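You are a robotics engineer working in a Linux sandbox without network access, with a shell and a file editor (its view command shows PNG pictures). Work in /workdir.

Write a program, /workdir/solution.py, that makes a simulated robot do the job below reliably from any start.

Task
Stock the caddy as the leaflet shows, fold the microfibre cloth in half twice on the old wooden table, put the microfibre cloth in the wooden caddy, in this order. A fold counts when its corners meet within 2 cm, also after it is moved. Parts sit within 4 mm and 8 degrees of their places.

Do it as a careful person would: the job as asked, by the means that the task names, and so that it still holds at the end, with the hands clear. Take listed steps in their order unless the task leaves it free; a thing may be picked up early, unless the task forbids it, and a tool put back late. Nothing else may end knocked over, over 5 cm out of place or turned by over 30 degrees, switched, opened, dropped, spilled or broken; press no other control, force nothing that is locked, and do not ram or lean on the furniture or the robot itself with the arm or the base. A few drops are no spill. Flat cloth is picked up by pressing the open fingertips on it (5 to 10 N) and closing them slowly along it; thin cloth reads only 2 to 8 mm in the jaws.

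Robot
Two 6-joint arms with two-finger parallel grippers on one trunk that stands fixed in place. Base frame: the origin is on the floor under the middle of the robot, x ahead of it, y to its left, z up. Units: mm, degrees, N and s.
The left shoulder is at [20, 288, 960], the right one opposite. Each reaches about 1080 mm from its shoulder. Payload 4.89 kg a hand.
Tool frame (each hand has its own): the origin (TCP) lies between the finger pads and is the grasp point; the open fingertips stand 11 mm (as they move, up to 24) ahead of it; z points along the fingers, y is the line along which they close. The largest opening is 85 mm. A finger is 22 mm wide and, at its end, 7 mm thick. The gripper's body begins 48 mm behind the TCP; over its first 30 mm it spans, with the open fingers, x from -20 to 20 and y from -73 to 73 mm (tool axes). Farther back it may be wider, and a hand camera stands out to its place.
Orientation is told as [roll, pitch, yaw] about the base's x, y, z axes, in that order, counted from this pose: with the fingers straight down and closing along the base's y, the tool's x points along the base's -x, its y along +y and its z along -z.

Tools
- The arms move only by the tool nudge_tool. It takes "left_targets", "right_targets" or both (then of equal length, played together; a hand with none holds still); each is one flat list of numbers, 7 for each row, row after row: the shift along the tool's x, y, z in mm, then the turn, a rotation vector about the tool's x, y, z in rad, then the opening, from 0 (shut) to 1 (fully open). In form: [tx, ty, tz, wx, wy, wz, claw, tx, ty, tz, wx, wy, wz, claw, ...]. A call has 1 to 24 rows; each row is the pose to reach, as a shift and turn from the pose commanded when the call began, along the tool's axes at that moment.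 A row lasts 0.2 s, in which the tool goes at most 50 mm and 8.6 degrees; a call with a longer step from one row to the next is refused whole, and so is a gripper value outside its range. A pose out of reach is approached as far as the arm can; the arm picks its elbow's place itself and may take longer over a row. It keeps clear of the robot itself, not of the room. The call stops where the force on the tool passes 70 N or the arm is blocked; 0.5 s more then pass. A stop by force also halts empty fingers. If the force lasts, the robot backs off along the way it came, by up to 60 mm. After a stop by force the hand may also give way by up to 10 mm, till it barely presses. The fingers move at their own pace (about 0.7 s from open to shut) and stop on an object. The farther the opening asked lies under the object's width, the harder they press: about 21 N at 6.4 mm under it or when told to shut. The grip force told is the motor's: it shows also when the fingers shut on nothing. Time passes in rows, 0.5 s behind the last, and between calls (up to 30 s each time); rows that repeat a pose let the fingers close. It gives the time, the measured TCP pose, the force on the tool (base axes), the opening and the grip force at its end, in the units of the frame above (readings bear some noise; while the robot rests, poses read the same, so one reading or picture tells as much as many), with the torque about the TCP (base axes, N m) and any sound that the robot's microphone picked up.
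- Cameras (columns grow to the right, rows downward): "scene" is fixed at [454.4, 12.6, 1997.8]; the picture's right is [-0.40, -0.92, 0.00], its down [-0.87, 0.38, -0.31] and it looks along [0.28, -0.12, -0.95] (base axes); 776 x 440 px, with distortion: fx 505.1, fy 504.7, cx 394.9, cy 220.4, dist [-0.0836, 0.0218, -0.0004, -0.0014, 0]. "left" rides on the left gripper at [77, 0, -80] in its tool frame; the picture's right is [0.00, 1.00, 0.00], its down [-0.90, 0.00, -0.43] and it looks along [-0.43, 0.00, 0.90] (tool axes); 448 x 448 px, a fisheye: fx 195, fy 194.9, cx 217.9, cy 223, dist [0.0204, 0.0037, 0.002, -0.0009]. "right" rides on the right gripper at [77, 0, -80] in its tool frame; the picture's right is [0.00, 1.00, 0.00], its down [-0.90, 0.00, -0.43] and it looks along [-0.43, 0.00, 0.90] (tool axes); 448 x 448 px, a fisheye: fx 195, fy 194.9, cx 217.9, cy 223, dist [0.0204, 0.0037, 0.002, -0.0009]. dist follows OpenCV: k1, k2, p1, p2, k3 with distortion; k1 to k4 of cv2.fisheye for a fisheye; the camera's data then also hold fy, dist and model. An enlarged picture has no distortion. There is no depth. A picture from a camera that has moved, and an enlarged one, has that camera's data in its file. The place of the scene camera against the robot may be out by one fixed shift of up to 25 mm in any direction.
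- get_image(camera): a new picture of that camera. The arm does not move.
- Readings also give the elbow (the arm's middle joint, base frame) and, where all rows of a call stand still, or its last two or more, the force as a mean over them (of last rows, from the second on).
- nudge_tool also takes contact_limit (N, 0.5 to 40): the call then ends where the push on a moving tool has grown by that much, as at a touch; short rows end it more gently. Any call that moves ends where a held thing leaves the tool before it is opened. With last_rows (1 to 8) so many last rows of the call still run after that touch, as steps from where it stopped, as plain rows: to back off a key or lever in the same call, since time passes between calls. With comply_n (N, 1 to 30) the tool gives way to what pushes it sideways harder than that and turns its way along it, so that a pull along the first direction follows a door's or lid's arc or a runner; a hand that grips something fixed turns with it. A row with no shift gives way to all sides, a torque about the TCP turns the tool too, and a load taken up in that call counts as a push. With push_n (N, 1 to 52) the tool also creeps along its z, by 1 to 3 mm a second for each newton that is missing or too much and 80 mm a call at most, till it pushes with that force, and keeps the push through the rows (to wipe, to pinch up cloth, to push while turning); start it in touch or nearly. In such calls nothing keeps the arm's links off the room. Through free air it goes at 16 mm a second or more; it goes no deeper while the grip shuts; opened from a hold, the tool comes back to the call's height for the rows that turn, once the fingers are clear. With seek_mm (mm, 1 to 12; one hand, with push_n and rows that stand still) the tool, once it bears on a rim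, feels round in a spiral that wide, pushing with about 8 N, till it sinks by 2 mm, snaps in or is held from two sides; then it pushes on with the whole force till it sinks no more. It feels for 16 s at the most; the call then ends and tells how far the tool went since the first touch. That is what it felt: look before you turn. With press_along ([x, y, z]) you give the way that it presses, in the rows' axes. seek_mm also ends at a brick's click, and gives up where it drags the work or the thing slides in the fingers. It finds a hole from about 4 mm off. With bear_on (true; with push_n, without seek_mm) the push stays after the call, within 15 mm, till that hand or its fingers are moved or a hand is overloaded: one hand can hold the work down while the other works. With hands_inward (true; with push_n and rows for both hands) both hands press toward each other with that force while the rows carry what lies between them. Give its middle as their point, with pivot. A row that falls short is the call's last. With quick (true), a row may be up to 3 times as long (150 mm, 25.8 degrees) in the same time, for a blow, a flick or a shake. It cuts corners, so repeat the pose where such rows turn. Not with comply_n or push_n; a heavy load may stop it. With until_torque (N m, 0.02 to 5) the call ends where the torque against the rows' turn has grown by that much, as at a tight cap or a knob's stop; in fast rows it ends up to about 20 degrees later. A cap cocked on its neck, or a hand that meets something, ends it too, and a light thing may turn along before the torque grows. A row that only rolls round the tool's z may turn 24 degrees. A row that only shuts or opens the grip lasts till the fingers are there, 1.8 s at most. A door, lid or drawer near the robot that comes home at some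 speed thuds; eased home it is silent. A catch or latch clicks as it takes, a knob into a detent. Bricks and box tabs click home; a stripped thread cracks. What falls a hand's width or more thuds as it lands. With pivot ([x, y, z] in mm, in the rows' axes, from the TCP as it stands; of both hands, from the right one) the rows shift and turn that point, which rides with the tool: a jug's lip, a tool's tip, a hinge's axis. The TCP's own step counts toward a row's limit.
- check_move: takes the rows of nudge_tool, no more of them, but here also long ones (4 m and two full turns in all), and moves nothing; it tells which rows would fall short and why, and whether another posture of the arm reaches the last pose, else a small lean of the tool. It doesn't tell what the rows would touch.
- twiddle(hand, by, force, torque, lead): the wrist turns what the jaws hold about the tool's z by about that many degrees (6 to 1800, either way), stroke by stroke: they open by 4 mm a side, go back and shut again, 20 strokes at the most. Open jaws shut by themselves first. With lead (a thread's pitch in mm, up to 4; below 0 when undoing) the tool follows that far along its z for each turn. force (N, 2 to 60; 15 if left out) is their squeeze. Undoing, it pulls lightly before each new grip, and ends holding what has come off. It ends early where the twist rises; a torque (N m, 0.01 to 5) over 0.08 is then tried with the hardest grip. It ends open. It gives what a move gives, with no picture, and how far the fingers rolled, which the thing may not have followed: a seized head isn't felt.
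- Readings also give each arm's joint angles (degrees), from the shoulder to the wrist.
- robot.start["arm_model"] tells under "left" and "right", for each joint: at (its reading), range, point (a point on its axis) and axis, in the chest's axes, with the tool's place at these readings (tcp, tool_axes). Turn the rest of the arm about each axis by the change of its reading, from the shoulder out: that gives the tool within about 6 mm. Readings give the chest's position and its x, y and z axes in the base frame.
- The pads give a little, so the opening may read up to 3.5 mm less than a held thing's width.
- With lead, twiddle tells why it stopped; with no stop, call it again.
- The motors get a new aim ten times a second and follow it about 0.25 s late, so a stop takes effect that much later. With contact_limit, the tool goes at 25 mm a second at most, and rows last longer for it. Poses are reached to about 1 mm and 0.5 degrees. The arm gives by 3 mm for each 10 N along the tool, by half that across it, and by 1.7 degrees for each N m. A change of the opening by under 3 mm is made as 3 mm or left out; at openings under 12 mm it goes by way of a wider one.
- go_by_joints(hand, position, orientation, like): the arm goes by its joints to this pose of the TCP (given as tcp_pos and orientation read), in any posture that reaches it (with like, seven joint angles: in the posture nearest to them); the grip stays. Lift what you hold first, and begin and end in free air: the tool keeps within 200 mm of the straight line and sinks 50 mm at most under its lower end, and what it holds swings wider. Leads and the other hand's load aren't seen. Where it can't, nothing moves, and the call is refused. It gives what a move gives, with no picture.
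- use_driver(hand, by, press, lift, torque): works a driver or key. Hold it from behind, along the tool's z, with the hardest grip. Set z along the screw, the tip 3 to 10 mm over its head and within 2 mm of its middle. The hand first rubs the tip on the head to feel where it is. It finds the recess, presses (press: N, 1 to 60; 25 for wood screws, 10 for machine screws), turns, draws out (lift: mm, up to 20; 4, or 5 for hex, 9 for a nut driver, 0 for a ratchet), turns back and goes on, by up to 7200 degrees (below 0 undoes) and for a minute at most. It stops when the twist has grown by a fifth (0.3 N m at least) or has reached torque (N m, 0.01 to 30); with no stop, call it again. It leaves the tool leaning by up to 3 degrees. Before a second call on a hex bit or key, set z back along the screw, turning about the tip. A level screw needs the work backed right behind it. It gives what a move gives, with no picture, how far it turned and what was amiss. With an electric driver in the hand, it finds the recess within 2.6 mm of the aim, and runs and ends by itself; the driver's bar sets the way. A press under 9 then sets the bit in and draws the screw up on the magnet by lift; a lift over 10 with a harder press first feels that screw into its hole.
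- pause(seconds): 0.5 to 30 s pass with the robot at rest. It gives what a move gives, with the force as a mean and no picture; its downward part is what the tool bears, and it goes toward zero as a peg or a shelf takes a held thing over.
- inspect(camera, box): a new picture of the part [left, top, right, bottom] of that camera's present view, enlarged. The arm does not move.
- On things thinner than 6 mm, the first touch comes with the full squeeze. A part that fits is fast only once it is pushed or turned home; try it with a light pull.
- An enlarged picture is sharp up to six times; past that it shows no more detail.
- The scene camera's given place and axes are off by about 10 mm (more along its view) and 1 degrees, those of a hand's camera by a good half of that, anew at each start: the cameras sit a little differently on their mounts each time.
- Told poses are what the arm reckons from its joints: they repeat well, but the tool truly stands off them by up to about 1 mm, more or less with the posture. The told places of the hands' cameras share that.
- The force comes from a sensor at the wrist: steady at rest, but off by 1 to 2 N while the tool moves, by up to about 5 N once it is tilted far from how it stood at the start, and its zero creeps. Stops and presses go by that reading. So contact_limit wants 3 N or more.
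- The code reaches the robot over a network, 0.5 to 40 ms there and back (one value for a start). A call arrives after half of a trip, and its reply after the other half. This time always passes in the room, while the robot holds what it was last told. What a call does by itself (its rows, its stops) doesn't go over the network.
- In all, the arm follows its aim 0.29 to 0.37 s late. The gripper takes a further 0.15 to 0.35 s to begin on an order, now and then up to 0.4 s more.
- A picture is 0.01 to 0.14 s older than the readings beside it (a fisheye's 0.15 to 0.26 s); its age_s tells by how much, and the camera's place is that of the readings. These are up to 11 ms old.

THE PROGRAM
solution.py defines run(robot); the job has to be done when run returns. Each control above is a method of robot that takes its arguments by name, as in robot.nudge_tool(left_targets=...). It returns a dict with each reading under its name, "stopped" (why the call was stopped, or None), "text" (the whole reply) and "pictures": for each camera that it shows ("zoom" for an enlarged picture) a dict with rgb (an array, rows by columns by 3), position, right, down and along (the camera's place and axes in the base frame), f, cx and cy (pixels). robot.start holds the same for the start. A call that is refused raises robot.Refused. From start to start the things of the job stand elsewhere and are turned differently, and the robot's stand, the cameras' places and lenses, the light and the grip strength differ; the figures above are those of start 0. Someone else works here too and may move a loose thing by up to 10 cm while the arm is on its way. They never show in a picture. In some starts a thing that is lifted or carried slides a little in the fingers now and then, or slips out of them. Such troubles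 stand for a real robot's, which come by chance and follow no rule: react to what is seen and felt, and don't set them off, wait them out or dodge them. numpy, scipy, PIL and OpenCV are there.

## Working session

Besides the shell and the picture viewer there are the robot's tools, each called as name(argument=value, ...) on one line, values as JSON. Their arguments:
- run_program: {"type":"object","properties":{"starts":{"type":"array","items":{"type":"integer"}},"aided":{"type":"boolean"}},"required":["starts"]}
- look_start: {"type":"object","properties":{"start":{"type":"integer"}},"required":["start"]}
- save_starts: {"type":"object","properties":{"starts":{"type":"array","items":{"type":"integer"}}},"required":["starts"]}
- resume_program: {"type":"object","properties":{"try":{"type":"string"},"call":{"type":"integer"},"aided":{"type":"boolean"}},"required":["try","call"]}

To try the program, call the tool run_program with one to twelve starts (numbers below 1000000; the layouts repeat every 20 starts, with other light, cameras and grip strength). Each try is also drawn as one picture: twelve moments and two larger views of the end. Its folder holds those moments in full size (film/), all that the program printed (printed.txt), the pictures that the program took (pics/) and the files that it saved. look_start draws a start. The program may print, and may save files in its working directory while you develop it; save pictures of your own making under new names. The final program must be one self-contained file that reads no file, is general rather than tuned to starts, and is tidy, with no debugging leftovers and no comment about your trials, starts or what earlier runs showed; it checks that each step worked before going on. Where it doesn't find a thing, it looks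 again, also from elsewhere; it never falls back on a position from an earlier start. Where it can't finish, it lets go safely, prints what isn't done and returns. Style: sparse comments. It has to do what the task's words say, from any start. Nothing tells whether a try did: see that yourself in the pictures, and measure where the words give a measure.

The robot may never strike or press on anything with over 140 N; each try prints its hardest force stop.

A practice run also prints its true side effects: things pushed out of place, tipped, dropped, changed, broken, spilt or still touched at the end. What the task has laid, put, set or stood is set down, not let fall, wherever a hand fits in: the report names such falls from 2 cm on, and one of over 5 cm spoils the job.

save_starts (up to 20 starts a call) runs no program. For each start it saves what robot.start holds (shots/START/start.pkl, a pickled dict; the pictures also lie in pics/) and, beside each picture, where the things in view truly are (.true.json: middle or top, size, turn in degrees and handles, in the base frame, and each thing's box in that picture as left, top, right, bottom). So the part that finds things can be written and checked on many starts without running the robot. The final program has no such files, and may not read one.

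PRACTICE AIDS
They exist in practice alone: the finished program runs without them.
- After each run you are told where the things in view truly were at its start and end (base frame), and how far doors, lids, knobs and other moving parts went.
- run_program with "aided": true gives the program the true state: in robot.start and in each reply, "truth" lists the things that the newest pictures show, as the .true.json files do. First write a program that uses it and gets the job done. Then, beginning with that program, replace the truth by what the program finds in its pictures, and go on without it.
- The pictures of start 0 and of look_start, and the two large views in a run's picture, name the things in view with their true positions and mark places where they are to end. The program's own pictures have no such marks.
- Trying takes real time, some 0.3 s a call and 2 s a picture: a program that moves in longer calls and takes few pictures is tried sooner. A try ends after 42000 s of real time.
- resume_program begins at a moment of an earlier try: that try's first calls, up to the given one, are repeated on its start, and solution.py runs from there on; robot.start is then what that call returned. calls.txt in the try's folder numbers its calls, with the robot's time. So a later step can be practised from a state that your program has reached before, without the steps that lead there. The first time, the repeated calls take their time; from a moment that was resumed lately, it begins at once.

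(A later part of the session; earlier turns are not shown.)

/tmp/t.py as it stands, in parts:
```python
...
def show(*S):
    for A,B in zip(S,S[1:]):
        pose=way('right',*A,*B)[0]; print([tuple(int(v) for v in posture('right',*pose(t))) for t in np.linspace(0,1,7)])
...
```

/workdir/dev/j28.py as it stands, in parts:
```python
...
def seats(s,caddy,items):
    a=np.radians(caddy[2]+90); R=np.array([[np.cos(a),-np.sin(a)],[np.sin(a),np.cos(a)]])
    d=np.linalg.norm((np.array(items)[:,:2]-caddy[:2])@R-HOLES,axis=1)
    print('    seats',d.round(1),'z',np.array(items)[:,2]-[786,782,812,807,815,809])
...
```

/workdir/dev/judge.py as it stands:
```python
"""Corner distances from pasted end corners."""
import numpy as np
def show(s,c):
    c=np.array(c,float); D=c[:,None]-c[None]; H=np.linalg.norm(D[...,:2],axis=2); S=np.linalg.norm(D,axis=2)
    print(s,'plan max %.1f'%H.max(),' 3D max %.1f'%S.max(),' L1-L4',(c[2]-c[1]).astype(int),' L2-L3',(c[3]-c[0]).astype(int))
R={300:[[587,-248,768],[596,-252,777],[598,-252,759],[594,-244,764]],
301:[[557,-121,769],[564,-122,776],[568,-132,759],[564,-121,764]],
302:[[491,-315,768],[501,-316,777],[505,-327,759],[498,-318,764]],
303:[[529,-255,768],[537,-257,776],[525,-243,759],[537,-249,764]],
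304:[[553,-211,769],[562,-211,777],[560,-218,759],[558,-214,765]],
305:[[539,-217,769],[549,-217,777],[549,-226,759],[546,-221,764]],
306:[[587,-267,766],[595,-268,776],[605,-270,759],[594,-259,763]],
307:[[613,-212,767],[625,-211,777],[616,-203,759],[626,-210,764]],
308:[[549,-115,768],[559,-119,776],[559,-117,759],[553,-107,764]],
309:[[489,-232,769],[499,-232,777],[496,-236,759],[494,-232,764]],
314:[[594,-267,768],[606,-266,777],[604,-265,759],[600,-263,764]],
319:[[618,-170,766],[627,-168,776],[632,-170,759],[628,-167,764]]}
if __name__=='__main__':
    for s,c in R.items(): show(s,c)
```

```bash
cd /workdir && cat dev/fold.py dev/main.py; grep -n -i -E "#|open\(|pickle|truth|note\(" solution.py | cut -c1-170
```

```text
# Where each hand pinches, from the middle of the ridge that the two raise, and its turn.
IN_LINE = {'left': ([125, 0, 0], 0), 'right': ([-125, 0, 0], 0)}
ABREAST = {'left': ([0, 60, 0], -90), 'right': ([0, -60, 0], 90)}
OFF_CORNER = {'left': ([0, 62, 0], -90), 'right': ([0, -50, 0], 90)}
# The cloth as it lies flat, folded once and folded twice, and how it is pinched then.
Stage = namedtuple('Stage', 'size thickness grips opening tilt push sinking_rows')
OPEN = Stage((318, 318), 6, IN_LINE, 0.5, 0, 7, 3)
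STRIP = Stage((322, 158), 12, ABREAST, 0.6, 0, 7, 3)
PACK = Stage((162, 162), 19, OFF_CORNER, 0.75, 12, 9, 5)
STAGES = OPEN, STRIP, PACK


def hand_poses(grips, p, yaw, tilt=0):
    S = turn(yaw) @ turn(tilt, [0, 1, 0])
    return {h: (p + S @ offset, S @ tool(twist)) for h, (offset, twist) in grips.items()}


def rolled(p, R, angle):
    """The right hand's pose, turned about the ridge in its fingertips as far as it stays in reach."""
    for share in np.linspace(1, 0, 11):
        S = turn(share * angle, -R[:, 0])
        if reachable('right', p + tips(0) * (S @ UP - UP), S @ R):
            break
    return p + tips(0) * (S @ UP - UP), S @ R


def ridge(cloth, stage):
    """The middle and the turn of the line to pinch. The offsets allow for the layers' sliding as they are laid.
    The twice folded cloth is taken round its spine, with the far fingers lower so that they catch the bottom layer."""
    if stage is OPEN:
        p, yaw = cloth.middle + cloth.frame @ [0, -4.5, 0], cloth.yaw + 0.35
    elif stage is STRIP:
        p, yaw = cloth.middle + cloth.frame @ [-11, -3, 0], cloth.yaw - 0.1
    else:
        far_right, far_left = cloth.corners[2:]
        yaw = heading(far_left - far_right) - 90
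        p = (far_left + far_right) / 2 + turn(yaw) @ [-22, 0, 0]
    back = turn(yaw) @ turn(stage.tilt, [0, 1, 0]) @ UP
    return at(p, TABLE + stage.thickness + 1) + tips(85 * stage.opening) * back, yaw


class Folder:
    """Folds the cloth and lays it in the caddy, with both hands. Lifted by a line across it, the cloth hangs
    in two halves, which stay together as it is drawn down to one side."""

    def __init__(self, bench):
        self.bench, self.body = bench, bench.body
        self.near = self.grips = self.seen = None

    def wall(self):
        """How far the caddy reaches to the left."""
        return self.bench.caddy.cloud()[:, 1].max()

    def lane(self, p):
        """A y near the point's that is in reach of both hands and clear of the caddy."""
        return min(p[1], max(175, self.wall() + 160))

    def find(self):
        """The cloth as it lies, seen whole from above, and its stage."""
        bench, body = self.bench, self.body
        if self.near is None:
            self.near = bench.caddy.top + [0, 300, 0]
        for dx, dy, yaw in ((0, 0, 0), (0, 0, 0), (0, 0, 30), (0, 150, 0), (60, -200, -30), (-60, -400, 0), (0, 0, 0)):
            target, R = at(self.near, TABLE) + [dx, dy, 0], tool(yaw)
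            view = body.look_with(*leaned('right', target + 415 * UP - R @ body.lens['position'], R, target))
            bench.follow_caddy(view)
            outline, plain = find_cloth(view, target, bench.things())
            if outline is not None:
                cloth = Patch(outline)
                note('cloth', plain, cloth.middle, cloth.yaw, cloth.sides, cloth.area / cloth.size.prod(), cloth=cloth)
                self.near = cloth.middle
                if plain > 0.97 and apart(cloth.middle, target) < 60:
                    stage = min(STAGES, key=lambda s: np.abs(cloth.size - s.size).max())
                    if np.abs(cloth.size - stage.size).max() > 30 or cloth.area < 0.85 * cloth.size.prod():
                        raise Failed('the cloth does not lie as it should')
                    return cloth, stage
        raise Failed('the cloth is nowhere to be seen whole')

    def in_place(self, cloth, stage):
        """Tells whether a new picture shows the cloth's outline where it was."""
        view, things = self.body.look(), [self.body.left_hand(), self.bench.caddy, *self.bench.things()]
        rim = cloth.outline[::6] * [1, 1, 0]
        out = unit(rim - at(cloth.middle, 0))
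        levels = TABLE, TABLE + stage.thickness + 6
        inner, outer = (np.array([rim + d * out + z * UP for z in levels]) for d in (-5, 7))
        seen = (view.sees(inner, things) & view.sees(outer, things)).all(0)
        agrees = (view.shows('blue', inner).max(0) > 0.5) & (view.shows('blue', outer).min(0) < 0.5)
        note('in place', seen.sum(), agrees[seen].mean())
        return agrees[seen].sum() >= 0.7 * seen.sum()

    def drag(self, cloth, stage, shift):
        """Slides the cloth by the fingertips of one hand, set near its leading edge."""
        body, rim = self.body, cloth.outline - cloth.middle
        p = at(cloth.middle + 0.7 * rim[(unit(rim) @ unit(shift)).argmax()], TABLE + stage.thickness + tips(60) + 1)
        hand = max(HANDS, key=lambda h: posture(h, p, tool())[0])
        R = tool((heading(shift) + 90) % 180 - 90)
        note('drag', hand, p, shift)
        if hand == 'left':
            body.go({'right': (body.pos('right') - [0, 300, 0],)})
        body.go({hand: (*leaned(hand, at(p, 950), R), 0.7)}, {hand: (p + 30 * UP, R)})
        body.go({hand: (p,)}, contact_limit=8)
        body.still({hand: [0.7] * 3}, push_n=5)
        body.go({hand: (body.pos(hand) + shift,)}, step=8, push_n=5)
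        body.go({hand: leaned(hand, at(body.pos(hand), 950), R)})
        body.go({'left': PARK})
        self.near = cloth.middle + shift

    def take(self, cloth, stage):
        """Pinches the cloth with both hands; returns the middle and the turn of the ridge."""
        body, (p, yaw) = self.body, ridge(cloth, stage)
        poses = hand_poses(stage.grips, p, yaw, stage.tilt)
        inward = at([self.bench.edge + 165, max(160, self.wall() + stage.size[1] / 2 + 65)] - p[:2], 0)
        for share in np.linspace(0, 1, 11):
            if all(reachable(h, q + share * inward + 40 * UP, R, 20 if share else 5) for h, (q, R) in poses.items()):
                break
        if share:
            self.drag(cloth, stage, share * inward)
            raise Retry('the cloth lay out of reach')
        for h in ('right', 'left'):
            q, R = poses[h]
            body.go({h: (*leaned(h, at(q, 980) + OUTWARD[h], R), stage.opening)})
        self.grips = stage.grips
        body.go({h: leaned(h, at(q, 900), R) for h, (q, R) in poses.items()},
                {h: (q + 30 * UP, R) for h, (q, R) in poses.items()})
        body.go(poses, hold=1, contact_limit=15)
        if not self.in_place(cloth, stage):
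            raise Retry('the cloth was moved')
        self.pinch(stage)
        return p, yaw

    def pinch(self, stage):
        """Presses the fingertips on the cloth and closes them slowly along it."""
        body, rows = self.body, [stage.opening] * stage.sinking_rows + list(np.linspace(stage.opening, 0, 12))
        for _ in range(4):
            if not body.still({h: rows + [0] * 5 for h in HANDS}, push_n=stage.push):
                break
            rows = list(np.arange(min(map(body.width, HANDS)) / 85, 0, -stage.opening / 11))
        # A fingertip that bears on the table can stall the jaws.
        if max(map(body.width, HANDS)) > 22:
            body.go({h: (body.pos(h) + 3 * UP,) for h in HANDS}, step=2, hold=5)
        note('pinch', *[(body.width(h), body.read[h + '_finger_force'], body.pos(h)[2].item()) for h in HANDS])
        self.check_hold()

    def check_hold(self):
        if not all(2 < self.body.width(h) < 26 for h in HANDS):
            raise Retry('the fingers do not hold the cloth')

    def carry(self, path, step, roll=0):
        """Takes the ridge through places (x, y, z, turn), with the right hand rolled about it."""
        for *p, yaw in path:
            poses = hand_poses(self.grips, np.array(p), yaw)
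            poses['right'] = rolled(*poses['right'], roll)
            stop = {h: leaned(h, *pose) for h, pose in poses.items()}
            for _ in range(3):
                stopped = self.body.go(stop, step=step)
                self.check_hold()
                if not stopped:
                    break
            self.near = np.array(p)

    def evening_roll(self, y):
        """Hangs the cloth over the table and looks at its corners. Rolling the right hand shifts the layers against
        each other; returns the roll that brings the corners together."""
        self.carry([(self.bench.edge + 100, y, 975, 0)], 20)
        self.body.robot.pause(seconds=0.5)
        patch = self.body.pos('right') + grid(np.arange(-60, 60, 0.5), np.arange(-55, 20, 0.5), [-145])[:, :, 0]
        ends = layer_ends(self.body.look(patch[::20, ::20].reshape(-1, 3)), patch)
        note('ends', ends, hang=True)
        return 0 if ends is None else np.clip(4 * (ends[0] - ends[1] - 5), -25, 25)

    def let_go(self):
        body, self.grips = self.body, None
        body.still({h: [max(claw, body.claw[h]) for claw in (0.1, 0.2, 0.3, 0.4, 0.4, 0.4)] for h in HANDS})
        body.go({h: leaned(h, at(body.pos(h), 920), body.rot(h)) for h in HANDS}, step=25)
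        body.go({h: leaned(h, at(body.pos(h), 980) + OUTWARD[h], body.rot(h)) for h in HANDS})
        body.go({'left': PARK})

    def set_down(self):
        """Lays what still hangs from the hands on the table, and lets go."""
        body = self.body
        if self.grips:
            p = (body.pos('left') + body.pos('right')) / 2
            if p[2] > 810:
                x, y = self.bench.edge + 200, self.wall() + 190
                body.go(*({h: leaned(h, *pose) for h, pose in hand_poses(self.grips, q, 0).items()}
                          for q in (at(p, 975), np.array([x - 150, y, 975]), np.array([x, y, 810]))), step=20)
                self.near = np.array([x - 80, y, TABLE])
            self.let_go()

    def fold_once(self, p, yaw):
        x = self.bench.edge + 211
        y = max(self.wall() + 70, min(100, p[1] + 10))
        self.carry([((p[0] + x) / 2, (p[1] + y) / 2, 930, yaw / 2), (x, y - 35, 932, 0)], 15)
        self.carry([(x, y + 10, 915, 0), (x, y + 150, 782, 0), (x, y + 160, 782, 0)], 18)
        self.near -= [0, 70, 0]

    def fold_again(self, p, yaw):
        """The hanging halves are lowered well clear of the table's edge, then drawn over it, which keeps them taut."""
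        x, y = self.bench.edge, self.lane(p)
        self.carry([(p[0] - 20, p[1], 940, yaw)], 20)
        roll = self.evening_roll(y)
        self.carry([(x - 62, y, 945, 0), (x - 62, y, 865, 0)], 20, roll)
        self.carry([(x - 24, y, 850, 0), (x + 31, y, 805, 0), (x + 71, y, 797, 0), (x + 178, y, 792, 0)], 16, roll)
        note('laid', roll, hang=True)
        self.near -= [60, 0, 0]

    def caddy_stays(self, caddy):
        hanging = Boxes(self.near, caddy.frame, [[[-120, -90, -190], [25, 90, 0]]])
        self.bench.follow_caddy(self.body.look(), [self.body.left_hand(), hanging])
        return np.linalg.norm((self.bench.caddy.pose - caddy.pose) * [1, 1, 2, 0]) < 10

    def stow(self, p, yaw):
        """The folded cloth hangs by its spine and is drawn over the caddy's near wall."""
        self.carry([(p[0] - 60, p[1], 945, yaw)], 20)
        roll = min(0, self.evening_roll(self.lane(p)))
        for _ in range(4):
            caddy = self.bench.caddy
            for leg, step in (([(-225, 975)], 25), ([(-225, 910), (-200, 908), (-150, 885)], 18),
                              ([(-105, 845)], 18), ([(-56, 808), (-17, 798)], 12)):
                self.carry([(*caddy.point(s, 0, z), caddy.pose[2] + 1.5) for s, z in leg], step, roll)
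                if not self.caddy_stays(caddy):
                    self.carry([(*at(self.near, 975), caddy.pose[2])], 20, roll)
                    break
            else:
                self.near = caddy.point(-55, 0, FLOOR)
                note('laid', roll, hang=True)
                return
        raise Failed('the caddy does not keep still')

    def bring_to(self, folds):
        """Works on the cloth till a picture shows that many folds; one more stands for its lying in the caddy."""
        trouble = 'the cloth did not stay as it was laid'
        for _ in range(7):
            if self.seen is None:
                self.seen = self.find()
            cloth, stage = self.seen
            inside = (self.bench.caddy.ground(0.85 * cloth.corners + 0.15 * cloth.middle) == FLOOR).all()
            if STAGES.index(stage) + (stage is PACK and inside) >= folds:
                return
            self.seen = None
            try:
                (self.fold_once, self.fold_again, self.stow)[STAGES.index(stage)](*self.take(cloth, stage))
                self.let_go()
            except Retry as error:
                note('RETRY', error)
                trouble = error
                self.set_down()
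        raise Failed(trouble)


def run(robot):
    bench = Bench(Body(robot))
    stocker, folder = Stocker(bench), Folder(bench)
    steps = [('finding the things', bench.survey),
             *((f'putting the {kind.name} in its hole', partial(stocker.stock, kind)) for kind in KINDS),
             ('checking the stocked caddy', stocker.check),
             ('the first fold', partial(folder.bring_to, 1)),
             ('the second fold', partial(folder.bring_to, 2)),
             ('putting the cloth in the caddy', partial(folder.bring_to, 3))]
    for i, (name, step) in enumerate(steps):
        try:
            step()
        except Exception as error:
            print(f'Stopped at {name}: {error}. Not done:', ', '.join(name for name, _ in steps[i:]))
            with suppress(robot.Refused):
                folder.set_down()
                stocker.set_down()
            return
    print('Done: the caddy is stocked, and the cloth lies in it, folded twice.')
24:# In the leaflet's order. hole: x, y, radius in the caddy's frame (x toward the holes).
25:# parts: stacked cylinders (from, to, radius, colour). hold: height and width where it is gripped.
43:# Hue rises from the first figure to the second and falls from the third to the fourth; then saturation's rise.
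1338:# Where each hand pinches, from the middle of the ridge that the two raise, and its turn.
1342:# The cloth as it lies flat, folded once and folded twice, and how it is pinched then.
1472:        # A fingertip that bears on the table can stall the jaws.
```

run_program(starts=[574,610,611,612,613,615,616,617,618,627,634])

```text
start 574: the program ran to its end; ended at 456 s after 206 calls; force stops 0; side effects: none; picture: runs/065_start574/film.png
truly, at the start (base frame, mm): wooden caddy middle [731.0, -183.0, 765.0], turned -88.0 degrees; orange screw jar middle [677.0, -357.0, 780.0], turned 96.0 degrees; green grease tub middle [588.0, -339.0, 776.0], turned -100.0 degrees; blue cleaner can middle [584.0, -440.0, 806.0], turned -61.0 degrees; yellow oil bottle middle [835.0, -401.0, 801.0], turned -178.0 degrees; small black torch middle [1026.0, -310.0, 809.0], turned 103.0 degrees; red round brush middle [744.0, -370.0, 803.0], turned -79.0 degrees; microfibre cloth middle [796.0, 116.0, 753.0], its own corners [[600.0, 249.0, 754.0], [663.0, -68.0, 753.0], [981.0, -12.0, 754.0], [918.0, 305.0, 753.0]], 100% lying open; old wooden table top [940.0, 150.0, 750.0], turned -90.0 degrees; wooden caddy top [677.0, -185.0, 756.0], turned -88.0 degrees
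truly, at the end (base frame, mm): wooden caddy middle [731.0, -183.0, 765.0], turned -88.0 degrees; orange screw jar middle [854.0, -237.0, 786.0], turned 96.0 degrees; green grease tub middle [852.0, -121.0, 782.0], turned -100.0 degrees; blue cleaner can middle [807.0, -181.0, 812.0], turned -65.0 degrees; yellow oil bottle middle [803.0, -257.0, 807.0], turned -178.0 degrees; small black torch middle [869.0, -177.0, 815.0], turned 178.0 degrees; red round brush middle [797.0, -105.0, 809.0], turned 127.0 degrees; microfibre cloth middle [679.0, -182.0, 768.0], its own corners [[592.0, -263.0, 767.0], [604.0, -263.0, 776.0], [604.0, -260.0, 759.0], [597.0, -254.0, 763.0]], 27% lying open; old wooden table top [940.0, 150.0, 750.0], turned -90.0 degrees; wooden caddy top [677.0, -185.0, 756.0], turned -88.0 degrees; vice jaw middle [540.0, 630.0, 820.0], slid to 0.0 (shut 0.0, open 80.0); vice screw bar middle [465.0, 630.0, 796.0], turned to 0.0 degrees (shut 0.0, open 200.0)
truly, parts that move: vice jaw slides from 0 (shut) to 80 (open) mm: 0 at the start, 0 to 0 on the way, 0 at the end; vice screw bar turns from 0 (shut) to 200 (open) degrees: 0 at the start, 0 to 0 on the way, 0 at the end
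Done: the caddy is stocked, and the cloth lies in it, folded twice.

start 610: the program ran to its end; ended at 428 s after 207 calls; force stops 0; side effects: none; picture: runs/065_start610/film.png
truly, at the start (base frame, mm): wooden caddy middle [647.0, -142.0, 765.0], turned -94.0 degrees; orange screw jar middle [500.0, -357.0, 780.0], turned 4.0 degrees; green grease tub middle [593.0, -309.0, 776.0], turned -87.0 degrees; blue cleaner can middle [942.0, -284.0, 806.0], turned -117.0 degrees; yellow oil bottle middle [750.0, -327.0, 801.0], turned -107.0 degrees; small black torch middle [821.0, -343.0, 809.0], turned 50.0 degrees; red round brush middle [695.0, -335.0, 803.0], turned -109.0 degrees; microfibre cloth middle [701.0, 159.0, 753.0], its own corners [[510.0, 299.0, 754.0], [561.0, -20.0, 753.0], [880.0, 24.0, 754.0], [831.0, 343.0, 753.0]], 100% lying open; old wooden table top [840.0, 200.0, 750.0], turned -90.0 degrees; wooden caddy top [593.0, -138.0, 756.0], turned -94.0 degrees
truly, at the end (base frame, mm): wooden caddy middle [647.0, -142.0, 765.0], turned -94.0 degrees; orange screw jar middle [764.0, -208.0, 786.0], turned 3.0 degrees; green grease tub middle [773.0, -93.0, 782.0], turned -87.0 degrees; blue cleaner can middle [722.0, -147.0, 812.0], turned -118.0 degrees; yellow oil bottle middle [711.0, -222.0, 807.0], turned -75.0 degrees; small black torch middle [784.0, -150.0, 815.0], turned 51.0 degrees; red round brush middle [720.0, -71.0, 809.0], turned 175.0 degrees; microfibre cloth middle [597.0, -128.0, 768.0], its own corners [[506.0, -200.0, 769.0], [521.0, -197.0, 777.0], [513.0, -201.0, 759.0], [512.0, -205.0, 765.0]], 27% lying open; old wooden table top [840.0, 200.0, 750.0], turned -90.0 degrees; wooden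 caddy top [593.0, -138.0, 756.0], turned -94.0 degrees; vice jaw middle [440.0, 680.0, 820.0], slid to 0.0 (shut 0.0, open 80.0); vice screw bar middle [365.0, 680.0, 796.0], turned to 0.0 degrees (shut 0.0, open 200.0); tumbler middle [750.0, 550.0, 796.0], turned -90.0 degrees
truly, parts that move: vice jaw slides from 0 (shut) to 80 (open) mm: 0 at the start, 0 to 0 on the way, 0 at the end; vice screw bar turns from 0 (shut) to 200 (open) degrees: 0 at the start, 0 to 0 on the way, 0 at the end
Done: the caddy is stocked, and the cloth lies in it, folded twice.

start 611: the program ran to its end; ended at 436 s after 213 calls; force stops 0; side effects: none; picture: runs/065_start611/film.png
truly, at the start (base frame, mm): wooden caddy middle [634.0, -137.0, 765.0], turned -91.0 degrees; orange screw jar middle [497.0, -357.0, 780.0], turned -84.0 degrees; green grease tub middle [939.0, -339.0, 776.0], turned 121.0 degrees; blue cleaner can middle [583.0, -302.0, 806.0], turned 85.0 degrees; yellow oil bottle middle [909.0, -257.0, 801.0], turned 168.0 degrees; small black torch middle [702.0, -299.0, 809.0], turned 6.0 degrees; red round brush middle [758.0, -348.0, 803.0], turned -66.0 degrees; microfibre cloth middle [666.0, 176.0, 753.0], its own corners [[497.0, 341.0, 754.0], [502.0, 18.0, 753.0], [825.0, 17.0, 754.0], [820.0, 340.0, 753.0]], 100% lying open; old wooden table top [840.0, 200.0, 750.0], turned -90.0 degrees; wooden caddy top [580.0, -136.0, 756.0], turned -91.0 degrees
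truly, at the end (base frame, mm): wooden caddy middle [634.0, -136.0, 765.0], turned -91.0 degrees; orange screw jar middle [753.0, -196.0, 786.0], turned -85.0 degrees; green grease tub middle [758.0, -81.0, 782.0], turned 121.0 degrees; blue cleaner can middle [710.0, -138.0, 812.0], turned 85.0 degrees; yellow oil bottle middle [701.0, -213.0, 807.0], turned -139.0 degrees; small black torch middle [772.0, -139.0, 815.0], turned 6.0 degrees; red round brush middle [704.0, -61.0, 809.0], turned -147.0 degrees; microfibre cloth middle [580.0, -129.0, 768.0], its own corners [[495.0, -206.0, 768.0], [509.0, -212.0, 777.0], [507.0, -210.0, 759.0], [504.0, -208.0, 764.0]], 27% lying open; old wooden table top [840.0, 200.0, 750.0], turned -90.0 degrees; wooden caddy top [580.0, -135.0, 756.0], turned -91.0 degrees; vice jaw middle [440.0, 680.0, 820.0], slid to 0.0 (shut 0.0, open 80.0); vice screw bar middle [365.0, 680.0, 796.0], turned to 0.0 degrees (shut 0.0, open 200.0); tumbler middle [750.0, 550.0, 796.0], turned -90.0 degrees
truly, parts that move: vice jaw slides from 0 (shut) to 80 (open) mm: 0 at the start, 0 to 0 on the way, 0 at the end; vice screw bar turns from 0 (shut) to 200 (open) degrees: 0 at the start, 0 to 0 on the way, 0 at the end
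Done: the caddy is stocked, and the cloth lies in it, folded twice.

start 612: the program ran to its end; ended at 372 s after 178 calls; force stops 0; side effects: none; picture: runs/065_start612/film.png
truly, at the start (base frame, mm): wooden caddy middle [648.0, -145.0, 765.0], turned -90.0 degrees; orange screw jar middle [537.0, -318.0, 780.0], turned -95.0 degrees; green grease tub middle [591.0, -390.0, 776.0], turned 84.0 degrees; blue cleaner can middle [769.0, -321.0, 806.0], turned -95.0 degrees; yellow oil bottle middle [852.0, -385.0, 801.0], turned 54.0 degrees; small black torch middle [916.0, -261.0, 809.0], turned 33.0 degrees; red round brush middle [648.0, -358.0, 803.0], turned -96.0 degrees; microfibre cloth middle [662.0, 219.0, 753.0], its own corners [[458.0, 340.0, 754.0], [541.0, 27.0, 753.0], [854.0, 103.0, 754.0], [772.0, 416.0, 753.0]], 100% lying open; old wooden table top [840.0, 200.0, 750.0], turned -90.0 degrees; wooden caddy top [594.0, -145.0, 756.0], turned -90.0 degrees
truly, at the end (base frame, mm): wooden caddy middle [648.0, -145.0, 765.0], turned -90.0 degrees; orange screw jar middle [768.0, -202.0, 786.0], turned -95.0 degrees; green grease tub middle [769.0, -87.0, 782.0], turned 84.0 degrees; blue cleaner can middle [723.0, -145.0, 812.0], turned -102.0 degrees; yellow oil bottle middle [717.0, -221.0, 807.0], turned 92.0 degrees; small black torch middle [785.0, -144.0, 815.0], turned 18.0 degrees; red round brush middle [575.0, -227.0, 767.0], turned 95.0 degrees; microfibre cloth middle [662.0, 219.0, 753.0], its own corners [[458.0, 340.0, 754.0], [541.0, 27.0, 753.0], [854.0, 103.0, 754.0], [772.0, 416.0, 753.0]], 100% lying open; old wooden table top [840.0, 200.0, 750.0], turned -90.0 degrees; wooden caddy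 top [594.0, -145.0, 756.0], turned -90.0 degrees; vice jaw middle [440.0, 680.0, 820.0], slid to 0.0 (shut 0.0, open 80.0); vice screw bar middle [365.0, 680.0, 796.0], turned to 0.0 degrees (shut 0.0, open 200.0); tumbler middle [750.0, 550.0, 796.0], turned -90.0 degrees
truly, parts that move: vice jaw slides from 0 (shut) to 80 (open) mm: 0 at the start, 0 to 0 on the way, 0 at the end; vice screw bar turns from 0 (shut) to 200 (open) degrees: 0 at the start, 0 to 0 on the way, 0 at the end
Stopped at putting the brush in its hole: no grip within reach. Not done: putting the brush in its hole, checking the stocked caddy, the first fold, the second fold, putting the cloth in the caddy

start 613: the program ran to its end; ended at 443 s after 208 calls; force stops 0; side effects: none; picture: runs/065_start613/film.png
truly, at the start (base frame, mm): wooden caddy middle [654.0, -130.0, 765.0], turned -90.0 degrees; orange screw jar middle [509.0, -343.0, 780.0], turned 2.0 degrees; green grease tub middle [760.0, -347.0, 776.0], turned 58.0 degrees; blue cleaner can middle [664.0, -294.0, 806.0], turned 161.0 degrees; yellow oil bottle middle [577.0, -340.0, 801.0], turned -41.0 degrees; small black torch middle [908.0, -299.0, 809.0], turned -162.0 degrees; red round brush middle [679.0, -383.0, 803.0], turned -102.0 degrees; microfibre cloth middle [670.0, 184.0, 753.0], its own corners [[496.0, 345.0, 754.0], [510.0, 22.0, 753.0], [833.0, 29.0, 754.0], [819.0, 352.0, 753.0]], 100% lying open; old wooden table top [840.0, 200.0, 750.0], turned -90.0 degrees; wooden caddy top [600.0, -130.0, 756.0], turned -90.0 degrees
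truly, at the end (base frame, mm): wooden caddy middle [654.0, -129.0, 765.0], turned -90.0 degrees; orange screw jar middle [774.0, -186.0, 786.0], turned -3.0 degrees; green grease tub middle [776.0, -72.0, 782.0], turned 58.0 degrees; blue cleaner can middle [731.0, -130.0, 812.0], turned 176.0 degrees; yellow oil bottle middle [723.0, -205.0, 807.0], turned -82.0 degrees; small black torch middle [791.0, -127.0, 815.0], turned -154.0 degrees; red round brush middle [722.0, -52.0, 809.0], turned -178.0 degrees; microfibre cloth middle [605.0, -123.0, 768.0], its own corners [[518.0, -201.0, 768.0], [528.0, -203.0, 777.0], [530.0, -201.0, 759.0], [525.0, -195.0, 764.0]], 27% lying open; old wooden table top [840.0, 200.0, 750.0], turned -90.0 degrees; wooden caddy top [600.0, -130.0, 756.0], turned -90.0 degrees; vice jaw middle [440.0, 680.0, 820.0], slid to 0.0 (shut 0.0, open 80.0); vice screw bar middle [365.0, 680.0, 796.0], turned to 0.0 degrees (shut 0.0, open 200.0); tumbler middle [750.0, 550.0, 796.0], turned -90.0 degrees
truly, parts that move: vice jaw slides from 0 (shut) to 80 (open) mm: 0 at the start, 0 to 0 on the way, 0 at the end; vice screw bar turns from 0 (shut) to 200 (open) degrees: 0 at the start, 0 to 0 on the way, 0 at the end
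Done: the caddy is stocked, and the cloth lies in it, folded twice.

start 615: the program ran to its end; ended at 424 s after 204 calls; force stops 0; side effects: none; picture: runs/065_start615/film.png
truly, at the start (base frame, mm): wooden caddy middle [641.0, -94.0, 765.0], turned -90.0 degrees; orange screw jar middle [717.0, -315.0, 780.0], turned -166.0 degrees; green grease tub middle [551.0, -256.0, 776.0], turned -145.0 degrees; blue cleaner can middle [724.0, -241.0, 806.0], turned -87.0 degrees; yellow oil bottle middle [836.0, -147.0, 801.0], turned -111.0 degrees; small black torch middle [908.0, -272.0, 809.0], turned 143.0 degrees; red round brush middle [641.0, -284.0, 803.0], turned -82.0 degrees; microfibre cloth middle [658.0, 258.0, 753.0], its own corners [[447.0, 364.0, 754.0], [550.0, 58.0, 753.0], [858.0, 155.0, 754.0], [755.0, 462.0, 753.0]], 100% lying open; old wooden table top [840.0, 250.0, 750.0], turned -90.0 degrees; wooden caddy top [587.0, -94.0, 756.0], turned -90.0 degrees
truly, at the end (base frame, mm): wooden caddy middle [641.0, -94.0, 765.0], turned -90.0 degrees; orange screw jar middle [763.0, -151.0, 786.0], turned -143.0 degrees; green grease tub middle [764.0, -36.0, 782.0], turned -145.0 degrees; blue cleaner can middle [717.0, -94.0, 812.0], turned -87.0 degrees; yellow oil bottle middle [711.0, -169.0, 807.0], turned 137.0 degrees; small black torch middle [779.0, -93.0, 815.0], turned 143.0 degrees; red round brush middle [709.0, -17.0, 809.0], turned -158.0 degrees; microfibre cloth middle [588.0, -87.0, 768.0], its own corners [[505.0, -168.0, 768.0], [516.0, -170.0, 777.0], [516.0, -169.0, 759.0], [511.0, -165.0, 764.0]], 27% lying open; old wooden table top [840.0, 250.0, 750.0], turned -90.0 degrees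; wooden caddy top [587.0, -94.0, 756.0], turned -90.0 degrees; vice jaw middle [440.0, 730.0, 820.0], slid to 0.0 (shut 0.0, open 80.0); vice screw bar middle [365.0, 730.0, 796.0], turned to 0.0 degrees (shut 0.0, open 200.0)
truly, parts that move: vice jaw slides from 0 (shut) to 80 (open) mm: 0 at the start, 0 to 0 on the way, 0 at the end; vice screw bar turns from 0 (shut) to 200 (open) degrees: 0 at the start, 0 to 0 on the way, 0 at the end
Done: the caddy is stocked, and the cloth lies in it, folded twice.

start 616: the program ran to its end; ended at 427 s after 209 calls; force stops 0; side effects: none; picture: runs/065_start616/film.png
truly, at the start (base frame, mm): wooden caddy middle [661.0, -150.0, 765.0], turned -94.0 degrees; orange screw jar middle [581.0, -357.0, 780.0], turned 7.0 degrees; green grease tub middle [903.0, -285.0, 776.0], turned -139.0 degrees; blue cleaner can middle [691.0, -308.0, 806.0], turned -76.0 degrees; yellow oil bottle middle [719.0, -369.0, 801.0], turned 156.0 degrees; small black torch middle [779.0, -333.0, 809.0], turned 12.0 degrees; red round brush middle [584.0, -294.0, 803.0], turned -80.0 degrees; microfibre cloth middle [663.0, 172.0, 753.0], its own corners [[496.0, 340.0, 754.0], [497.0, 16.0, 753.0], [820.0, 11.0, 754.0], [819.0, 335.0, 753.0]], 100% lying open; old wooden table top [840.0, 200.0, 750.0], turned -90.0 degrees; wooden caddy top [607.0, -146.0, 756.0], turned -94.0 degrees
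truly, at the end (base frame, mm): wooden caddy middle [661.0, -150.0, 765.0], turned -94.0 degrees; orange screw jar middle [776.0, -216.0, 786.0], turned 7.0 degrees; green grease tub middle [787.0, -101.0, 782.0], turned -139.0 degrees; blue cleaner can middle [738.0, -156.0, 812.0], turned -61.0 degrees; yellow oil bottle middle [724.0, -231.0, 807.0], turned 113.0 degrees; small black torch middle [798.0, -158.0, 815.0], turned 11.0 degrees; red round brush middle [735.0, -78.0, 809.0], turned -154.0 degrees; microfibre cloth middle [612.0, -140.0, 768.0], its own corners [[520.0, -210.0, 767.0], [530.0, -215.0, 777.0], [532.0, -213.0, 759.0], [528.0, -209.0, 764.0]], 27% lying open; old wooden table top [840.0, 200.0, 750.0], turned -90.0 degrees; wooden caddy top [607.0, -146.0, 756.0], turned -94.0 degrees; vice jaw middle [440.0, 680.0, 820.0], slid to 0.0 (shut 0.0, open 80.0); vice screw bar middle [365.0, 680.0, 796.0], turned to 0.0 degrees (shut 0.0, open 200.0); tumbler middle [750.0, 550.0, 796.0], turned -90.0 degrees
truly, parts that move: vice jaw slides from 0 (shut) to 80 (open) mm: 0 at the start, 0 to 0 on the way, 0 at the end; vice screw bar turns from 0 (shut) to 200 (open) degrees: 0 at the start, 0 to 0 on the way, 0 at the end
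Done: the caddy is stocked, and the cloth lies in it, folded twice.

start 617: the program ran to its end; ended at 428 s after 207 calls; force stops 0; side effects: none; picture: runs/065_start617/film.png
truly, at the start (base frame, mm): wooden caddy middle [696.0, -102.0, 765.0], turned -90.0 degrees; orange screw jar middle [554.0, -321.0, 780.0], turned 178.0 degrees; green grease tub middle [634.0, -286.0, 776.0], turned -100.0 degrees; blue cleaner can middle [1018.0, -167.0, 806.0], turned 13.0 degrees; yellow oil bottle middle [788.0, -295.0, 801.0], turned 60.0 degrees; small black torch middle [860.0, -284.0, 809.0], turned -162.0 degrees; red round brush middle [735.0, -269.0, 803.0], turned -85.0 degrees; microfibre cloth middle [752.0, 223.0, 753.0], its own corners [[584.0, 390.0, 754.0], [587.0, 66.0, 753.0], [910.0, 63.0, 753.0], [907.0, 386.0, 753.0]], 100% lying open; old wooden table top [890.0, 250.0, 750.0], turned -90.0 degrees; wooden caddy top [641.0, -102.0, 756.0], turned -90.0 degrees
truly, at the end (base frame, mm): wooden caddy middle [696.0, -102.0, 765.0], turned -90.0 degrees; orange screw jar middle [815.0, -159.0, 786.0], turned 177.0 degrees; green grease tub middle [818.0, -44.0, 782.0], turned -100.0 degrees; blue cleaner can middle [771.0, -103.0, 812.0], turned 29.0 degrees; yellow oil bottle middle [764.0, -178.0, 807.0], turned 97.0 degrees; small black torch middle [833.0, -102.0, 815.0], turned -161.0 degrees; red round brush middle [764.0, -26.0, 809.0], turned -168.0 degrees; microfibre cloth middle [642.0, -95.0, 768.0], its own corners [[558.0, -173.0, 768.0], [568.0, -175.0, 777.0], [568.0, -176.0, 759.0], [563.0, -171.0, 764.0]], 27% lying open; old wooden table top [890.0, 250.0, 750.0], turned -90.0 degrees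; wooden caddy top [641.0, -102.0, 756.0], turned -90.0 degrees; vice jaw middle [490.0, 730.0, 820.0], slid to 0.0 (shut 0.0, open 80.0); vice screw bar middle [415.0, 730.0, 796.0], turned to 0.0 degrees (shut 0.0, open 200.0); leaflet middle [1023.0, 98.0, 883.0], turned -93.0 degrees
truly, parts that move: vice jaw slides from 0 (shut) to 80 (open) mm: 0 at the start, 0 to 0 on the way, 0 at the end; vice screw bar turns from 0 (shut) to 200 (open) degrees: 0 at the start, 0 to 0 on the way, 0 at the end
Done: the caddy is stocked, and the cloth lies in it, folded twice.

start 618: the program ran to its end; ended at 472 s after 218 calls; force stops 0; side effects: none; picture: runs/065_start618/film.png
truly, at the start (base frame, mm): wooden caddy middle [766.0, -142.0, 765.0], turned -88.0 degrees; orange screw jar middle [538.0, -321.0, 780.0], turned -173.0 degrees; green grease tub middle [761.0, -297.0, 776.0], turned 175.0 degrees; blue cleaner can middle [684.0, -302.0, 806.0], turned -44.0 degrees; yellow oil bottle middle [833.0, -322.0, 801.0], turned 116.0 degrees; small black torch middle [552.0, -220.0, 809.0], turned 62.0 degrees; red round brush middle [649.0, -360.0, 803.0], turned -91.0 degrees; microfibre cloth middle [731.0, 149.0, 753.0], its own corners [[551.0, 303.0, 754.0], [577.0, -19.0, 753.0], [900.0, 0.0, 754.0], [874.0, 323.0, 753.0]], 100% lying open; old wooden table top [890.0, 200.0, 750.0], turned -90.0 degrees; wooden caddy top [711.0, -144.0, 756.0], turned -88.0 degrees
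truly, at the end (base frame, mm): wooden caddy middle [766.0, -142.0, 765.0], turned -88.0 degrees; orange screw jar middle [888.0, -197.0, 786.0], turned -173.0 degrees; green grease tub middle [886.0, -80.0, 782.0], turned 122.0 degrees; blue cleaner can middle [842.0, -139.0, 812.0], turned -44.0 degrees; yellow oil bottle middle [836.0, -216.0, 807.0], turned -116.0 degrees; small black torch middle [903.0, -137.0, 815.0], turned 54.0 degrees; red round brush middle [832.0, -65.0, 809.0], turned -160.0 degrees; microfibre cloth middle [716.0, -138.0, 768.0], its own corners [[631.0, -222.0, 766.0], [643.0, -220.0, 777.0], [645.0, -218.0, 759.0], [640.0, -218.0, 764.0]], 26% lying open; old wooden table top [890.0, 200.0, 750.0], turned -90.0 degrees; wooden caddy top [711.0, -144.0, 756.0], turned -88.0 degrees; vice jaw middle [490.0, 680.0, 820.0], slid to 0.0 (shut 0.0, open 80.0); vice screw bar middle [415.0, 680.0, 796.0], turned to 0.0 degrees (shut 0.0, open 200.0); leaflet middle [1091.0, 32.0, 883.0], turned -97.0 degrees
truly, parts that move: vice jaw slides from 0 (shut) to 80 (open) mm: 0 at the start, 0 to 0 on the way, 0 at the end; vice screw bar turns from 0 (shut) to 200 (open) degrees: 0 at the start, 0 to 0 on the way, 0 at the end
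Done: the caddy is stocked, and the cloth lies in it, folded twice.

start 627: the program ran to its end; ended at 499 s after 229 calls; force stops 0; side effects: none; picture: runs/065_start627/film.png
truly, at the start (base frame, mm): wooden caddy middle [748.0, -131.0, 765.0], turned -89.0 degrees; orange screw jar middle [688.0, -296.0, 780.0], turned 10.0 degrees; green grease tub middle [828.0, -351.0, 776.0], turned 2.0 degrees; blue cleaner can middle [762.0, -304.0, 806.0], turned -98.0 degrees; yellow oil bottle middle [910.0, -368.0, 801.0], turned -10.0 degrees; small black torch middle [855.0, -276.0, 809.0], turned -133.0 degrees; red round brush middle [769.0, -367.0, 803.0], turned -93.0 degrees; microfibre cloth middle [753.0, 187.0, 753.0], its own corners [[569.0, 336.0, 754.0], [604.0, 15.0, 753.0], [926.0, 43.0, 754.0], [891.0, 365.0, 753.0]], 100% lying open; old wooden table top [940.0, 200.0, 750.0], turned -90.0 degrees; wooden caddy top [694.0, -132.0, 756.0], turned -89.0 degrees
truly, at the end (base frame, mm): wooden caddy middle [748.0, -131.0, 765.0], turned -89.0 degrees; orange screw jar middle [870.0, -186.0, 786.0], turned 26.0 degrees; green grease tub middle [870.0, -70.0, 782.0], turned 122.0 degrees; blue cleaner can middle [824.0, -129.0, 812.0], turned -99.0 degrees; yellow oil bottle middle [820.0, -205.0, 807.0], turned -18.0 degrees; small black torch middle [887.0, -127.0, 815.0], turned -117.0 degrees; red round brush middle [815.0, -53.0, 809.0], turned -161.0 degrees; microfibre cloth middle [695.0, -127.0, 768.0], its own corners [[609.0, -204.0, 768.0], [622.0, -207.0, 777.0], [621.0, -209.0, 759.0], [617.0, -205.0, 764.0]], 27% lying open; old wooden table top [940.0, 200.0, 750.0], turned -90.0 degrees; wooden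 caddy top [694.0, -132.0, 756.0], turned -89.0 degrees; vice jaw middle [540.0, 680.0, 820.0], slid to 0.0 (shut 0.0, open 80.0); vice screw bar middle [465.0, 680.0, 796.0], turned to 0.0 degrees (shut 0.0, open 200.0); leaflet middle [1087.0, -85.0, 883.0], turned -97.0 degrees
truly, parts that move: vice jaw slides from 0 (shut) to 80 (open) mm: 0 at the start, 0 to 0 on the way, 0 at the end; vice screw bar turns from 0 (shut) to 200 (open) degrees: 0 at the start, 0 to 0 on the way, 0 at the end
Done: the caddy is stocked, and the cloth lies in it, folded twice.

start 634: the program ran to its end; ended at 435 s after 202 calls; force stops 0; side effects: none; picture: runs/065_start634/film.png
truly, at the start (base frame, mm): wooden caddy middle [731.0, -183.0, 765.0], turned -88.0 degrees; orange screw jar middle [677.0, -357.0, 780.0], turned 96.0 degrees; green grease tub middle [589.0, -339.0, 776.0], turned -100.0 degrees; blue cleaner can middle [585.0, -440.0, 806.0], turned -61.0 degrees; yellow oil bottle middle [835.0, -401.0, 801.0], turned -178.0 degrees; small black torch middle [1026.0, -309.0, 809.0], turned 103.0 degrees; red round brush middle [744.0, -370.0, 803.0], turned -79.0 degrees; microfibre cloth middle [796.0, 116.0, 753.0], its own corners [[600.0, 249.0, 754.0], [663.0, -68.0, 753.0], [981.0, -12.0, 754.0], [918.0, 305.0, 753.0]], 100% lying open; old wooden table top [940.0, 150.0, 750.0], turned -90.0 degrees; wooden caddy top [677.0, -185.0, 756.0], turned -88.0 degrees
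truly, at the end (base frame, mm): wooden caddy middle [731.0, -183.0, 765.0], turned -88.0 degrees; orange screw jar middle [853.0, -235.0, 786.0], turned 91.0 degrees; green grease tub middle [850.0, -119.0, 782.0], turned -100.0 degrees; blue cleaner can middle [806.0, -180.0, 812.0], turned -65.0 degrees; yellow oil bottle middle [803.0, -256.0, 807.0], turned -178.0 degrees; small black torch middle [869.0, -177.0, 815.0], turned 175.0 degrees; red round brush middle [796.0, -104.0, 809.0], turned 147.0 degrees; microfibre cloth middle [680.0, -181.0, 768.0], its own corners [[598.0, -262.0, 768.0], [608.0, -264.0, 777.0], [610.0, -265.0, 759.0], [603.0, -259.0, 763.0]], 27% lying open; old wooden table top [940.0, 150.0, 750.0], turned -90.0 degrees; wooden caddy top [677.0, -185.0, 756.0], turned -88.0 degrees; vice jaw middle [540.0, 630.0, 820.0], slid to 0.0 (shut 0.0, open 80.0); vice screw bar middle [465.0, 630.0, 796.0], turned to 0.0 degrees (shut 0.0, open 200.0)
truly, parts that move: vice jaw slides from 0 (shut) to 80 (open) mm: 0 at the start, 0 to 0 on the way, 0 at the end; vice screw bar turns from 0 (shut) to 200 (open) degrees: 0 at the start, 0 to 0 on the way, 0 at the end
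Done: the caddy is stocked, and the cloth lies in it, folded twice.
```

```bash
cd /workdir; cat > dev/j65.py <<'EOF'
import numpy as np
exec(open('/workdir/dev/j28.py').read().split("\nR={")[0])
R={574:([731,-183,-88],[[854,-237,786],[852,-121,782],[807,-181,812],[803,-257,807],[869,-177,815],[797,-105,809]],[[592,-263,767],[604,-263,776],[604,-260,759],[597,-254,763]]),
610:([647,-142,-94],[[764,-208,786],[773,-93,782],[722,-147,812],[711,-222,807],[784,-150,815],[720,-71,809]],[[506,-200,769],[521,-197,777],[513,-201,759],[512,-205,765]]),
611:([634,-136,-91],[[753,-196,786],[758,-81,782],[710,-138,812],[701,-213,807],[772,-139,815],[704,-61,809]],[[495,-206,768],[509,-212,777],[507,-210,759],[504,-208,764]]),
613:([654,-129,-90],[[774,-186,786],[776,-72,782],[731,-130,812],[723,-205,807],[791,-127,815],[722,-52,809]],[[518,-201,768],[528,-203,777],[530,-201,759],[525,-195,764]]),
615:([641,-94,-90],[[763,-151,786],[764,-36,782],[717,-94,812],[711,-169,807],[779,-93,815],[709,-17,809]],[[505,-168,768],[516,-170,777],[516,-169,759],[511,-165,764]]),
616:([661,-150,-94],[[776,-216,786],[787,-101,782],[738,-156,812],[724,-231,807],[798,-158,815],[735,-78,809]],[[520,-210,767],[530,-215,777],[532,-213,759],[528,-209,764]]),
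617:([696,-102,-90],[[815,-159,786],[818,-44,782],[771,-103,812],[764,-178,807],[833,-102,815],[764,-26,809]],[[558,-173,768],[568,-175,777],[568,-176,759],[563,-171,764]]),
618:([766,-142,-88],[[888,-197,786],[886,-80,782],[842,-139,812],[836,-216,807],[903,-137,815],[832,-65,809]],[[631,-222,766],[643,-220,777],[645,-218,759],[640,-218,764]]),
627:([748,-131,-89],[[870,-186,786],[870,-70,782],[824,-129,812],[820,-205,807],[887,-127,815],[815,-53,809]],[[609,-204,768],[622,-207,777],[621,-209,759],[617,-205,764]]),
634:([731,-183,-88],[[853,-235,786],[850,-119,782],[806,-180,812],[803,-256,807],[869,-177,815],[796,-104,809]],[[598,-262,768],[608,-264,777],[610,-265,759],[603,-259,763]])}
for s,(c,i,k) in R.items(): show(s,k); seats(s,np.array(c,float),i)
EOF
python dev/j65.py; tail -n 50 runs/065_start612/calls.txt | tr '\n' ';'; ls runs/065_start612/pics/*.png | tail -n 28 | xargs -n1 basename | tr '\n' ' '; cat dev/sh.py
```

```text
574 plan max 12.4  3D max 17.3  L1-L4 [  0   3 -17]  L2-L3 [ 5  9 -4]
    seats [1.1 1.1 0.7 0.6 0.2 0.5] z [0 0 0 0 0 0]
610 plan max 15.3  3D max 20.1  L1-L4 [ -8  -4 -18]  L2-L3 [ 6 -5 -4]
    seats [1.4 0.4 0.9 0.8 1.  1.1] z [0 0 0 0 0 0]
611 plan max 15.2  3D max 18.2  L1-L4 [ -2   2 -18]  L2-L3 [ 9 -2 -4]
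    seats [0.1 1.3 0.7 0.7 1.6 0.4] z [0 0 0 0 0 0]
613 plan max 12.0  3D max 18.2  L1-L4 [  2   2 -18]  L2-L3 [ 7  6 -4]
    seats [1.  1.  1.4 0.  1.4 1.4] z [0 0 0 0 0 0]
615 plan max 11.2  3D max 18.0  L1-L4 [  0   1 -18]  L2-L3 [ 6  3 -4]
    seats [2.2 1.  0.  1.4 0.  1.4] z [0 0 0 0 0 0]
616 plan max 12.4  3D max 18.2  L1-L4 [  2   2 -18]  L2-L3 [ 8  1 -3]
    seats [0.7 0.4 1.4 0.6 1.  1. ] z [0 0 0 0 0 0]
617 plan max 10.4  3D max 18.0  L1-L4 [  0  -1 -18]  L2-L3 [ 5  2 -4]
    seats [1.4 0.  1.4 1.  1.4 1. ] z [0 0 0 0 0 0]
618 plan max 14.6  3D max 18.2  L1-L4 [  2   2 -18]  L2-L3 [ 9  4 -2]
    seats [1.2 0.2 0.4 1.7 1.2 1.4] z [0 0 0 0 0 0]
627 plan max 13.3  3D max 18.1  L1-L4 [ -1  -2 -18]  L2-L3 [ 8 -1 -4]
    seats [1.3 1.4 0.7 1.9 1.2 1. ] z [0 0 0 0 0 0]
634 plan max 12.4  3D max 18.1  L1-L4 [  2  -1 -18]  L2-L3 [ 5  3 -5]
    seats [1.8 2.  1.  0.7 0.2 1.5] z [0 0 0 0 0 0]
129 269.6 s nudge_tool;130 270.4 s nudge_tool;131 275.9 s nudge_tool;132 277.9 s nudge_tool;133 277.9 s get_image;134 281.0 s nudge_tool;135 281.0 s get_image;136 292.6 s nudge_tool;137 293.4 s nudge_tool;138 293.5 s get_image;139 298.9 s nudge_tool;140 298.9 s get_image;141 301.4 s nudge_tool;142 303.0 s nudge_tool;143 304.8 s nudge_tool;144 309.2 s nudge_tool;145 311.1 s nudge_tool;146 312.5 s nudge_tool;147 314.5 s nudge_tool;148 314.6 s get_image;149 317.4 s nudge_tool;150 317.4 s get_image;151 321.9 s nudge_tool;152 322.7 s nudge_tool;153 325.5 s nudge_tool;154 325.5 s get_image;155 328.4 s nudge_tool;156 328.4 s get_image;157 332.8 s nudge_tool;158 333.7 s nudge_tool;159 336.5 s nudge_tool;160 336.5 s get_image;161 339.4 s nudge_tool;162 339.4 s get_image;163 344.8 s nudge_tool;164 345.7 s nudge_tool;165 348.5 s nudge_tool;166 348.5 s get_image;167 351.4 s nudge_tool;168 351.4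 s get_image;169 356.1 s nudge_tool;170 357.0 s nudge_tool;171 359.8 s nudge_tool;172 359.8 s get_image;173 363.6 s nudge_tool;174 363.7 s get_image;175 369.0 s nudge_tool;176 369.8 s nudge_tool;177 371.4 s nudge_tool;178 372.3 s nudge_tool;115_right.png 120_zoom.png 122_right.png 123_zoom.png 126_right.png 127_zoom.png 134_right.png 136_right.png 140_zoom.png 143_right.png 144_zoom.png 149_right.png 152_right.png 155_right.png 161_right.png 163_right.png 167_right.png 169_right.png 178_right.png 180_right.png 184_right.png 187_right.png 191_right.png 193_right.png 198_right.png 200_right.png 204_right.png 207_right.png """python dev/sh.py RUN cols width n1 n2 ... -> pics/m.png"""
import cv2,numpy as np,glob,sys
run,cols,w=sys.argv[1],int(sys.argv[2]),int(sys.argv[3]); ims=[]
for n in sys.argv[4:]:
    for f in glob.glob(f'/workdir/runs/{run}/pics/{int(n):03d}_*.png')[:1]:
        im=cv2.resize(cv2.imread(f),(w,w),interpolation=cv2.INTER_AREA); cv2.putText(im,f.split('/')[-1][:-4],(4,18),0,.6,(0,255,255),2); ims.append(im)
while len(ims)%cols: ims.append(ims[0]*0)
cv2.imwrite('/workdir/pics/m.png',np.vstack([np.hstack(ims[i:i+cols]) for i in range(0,len(ims),cols)]))
```

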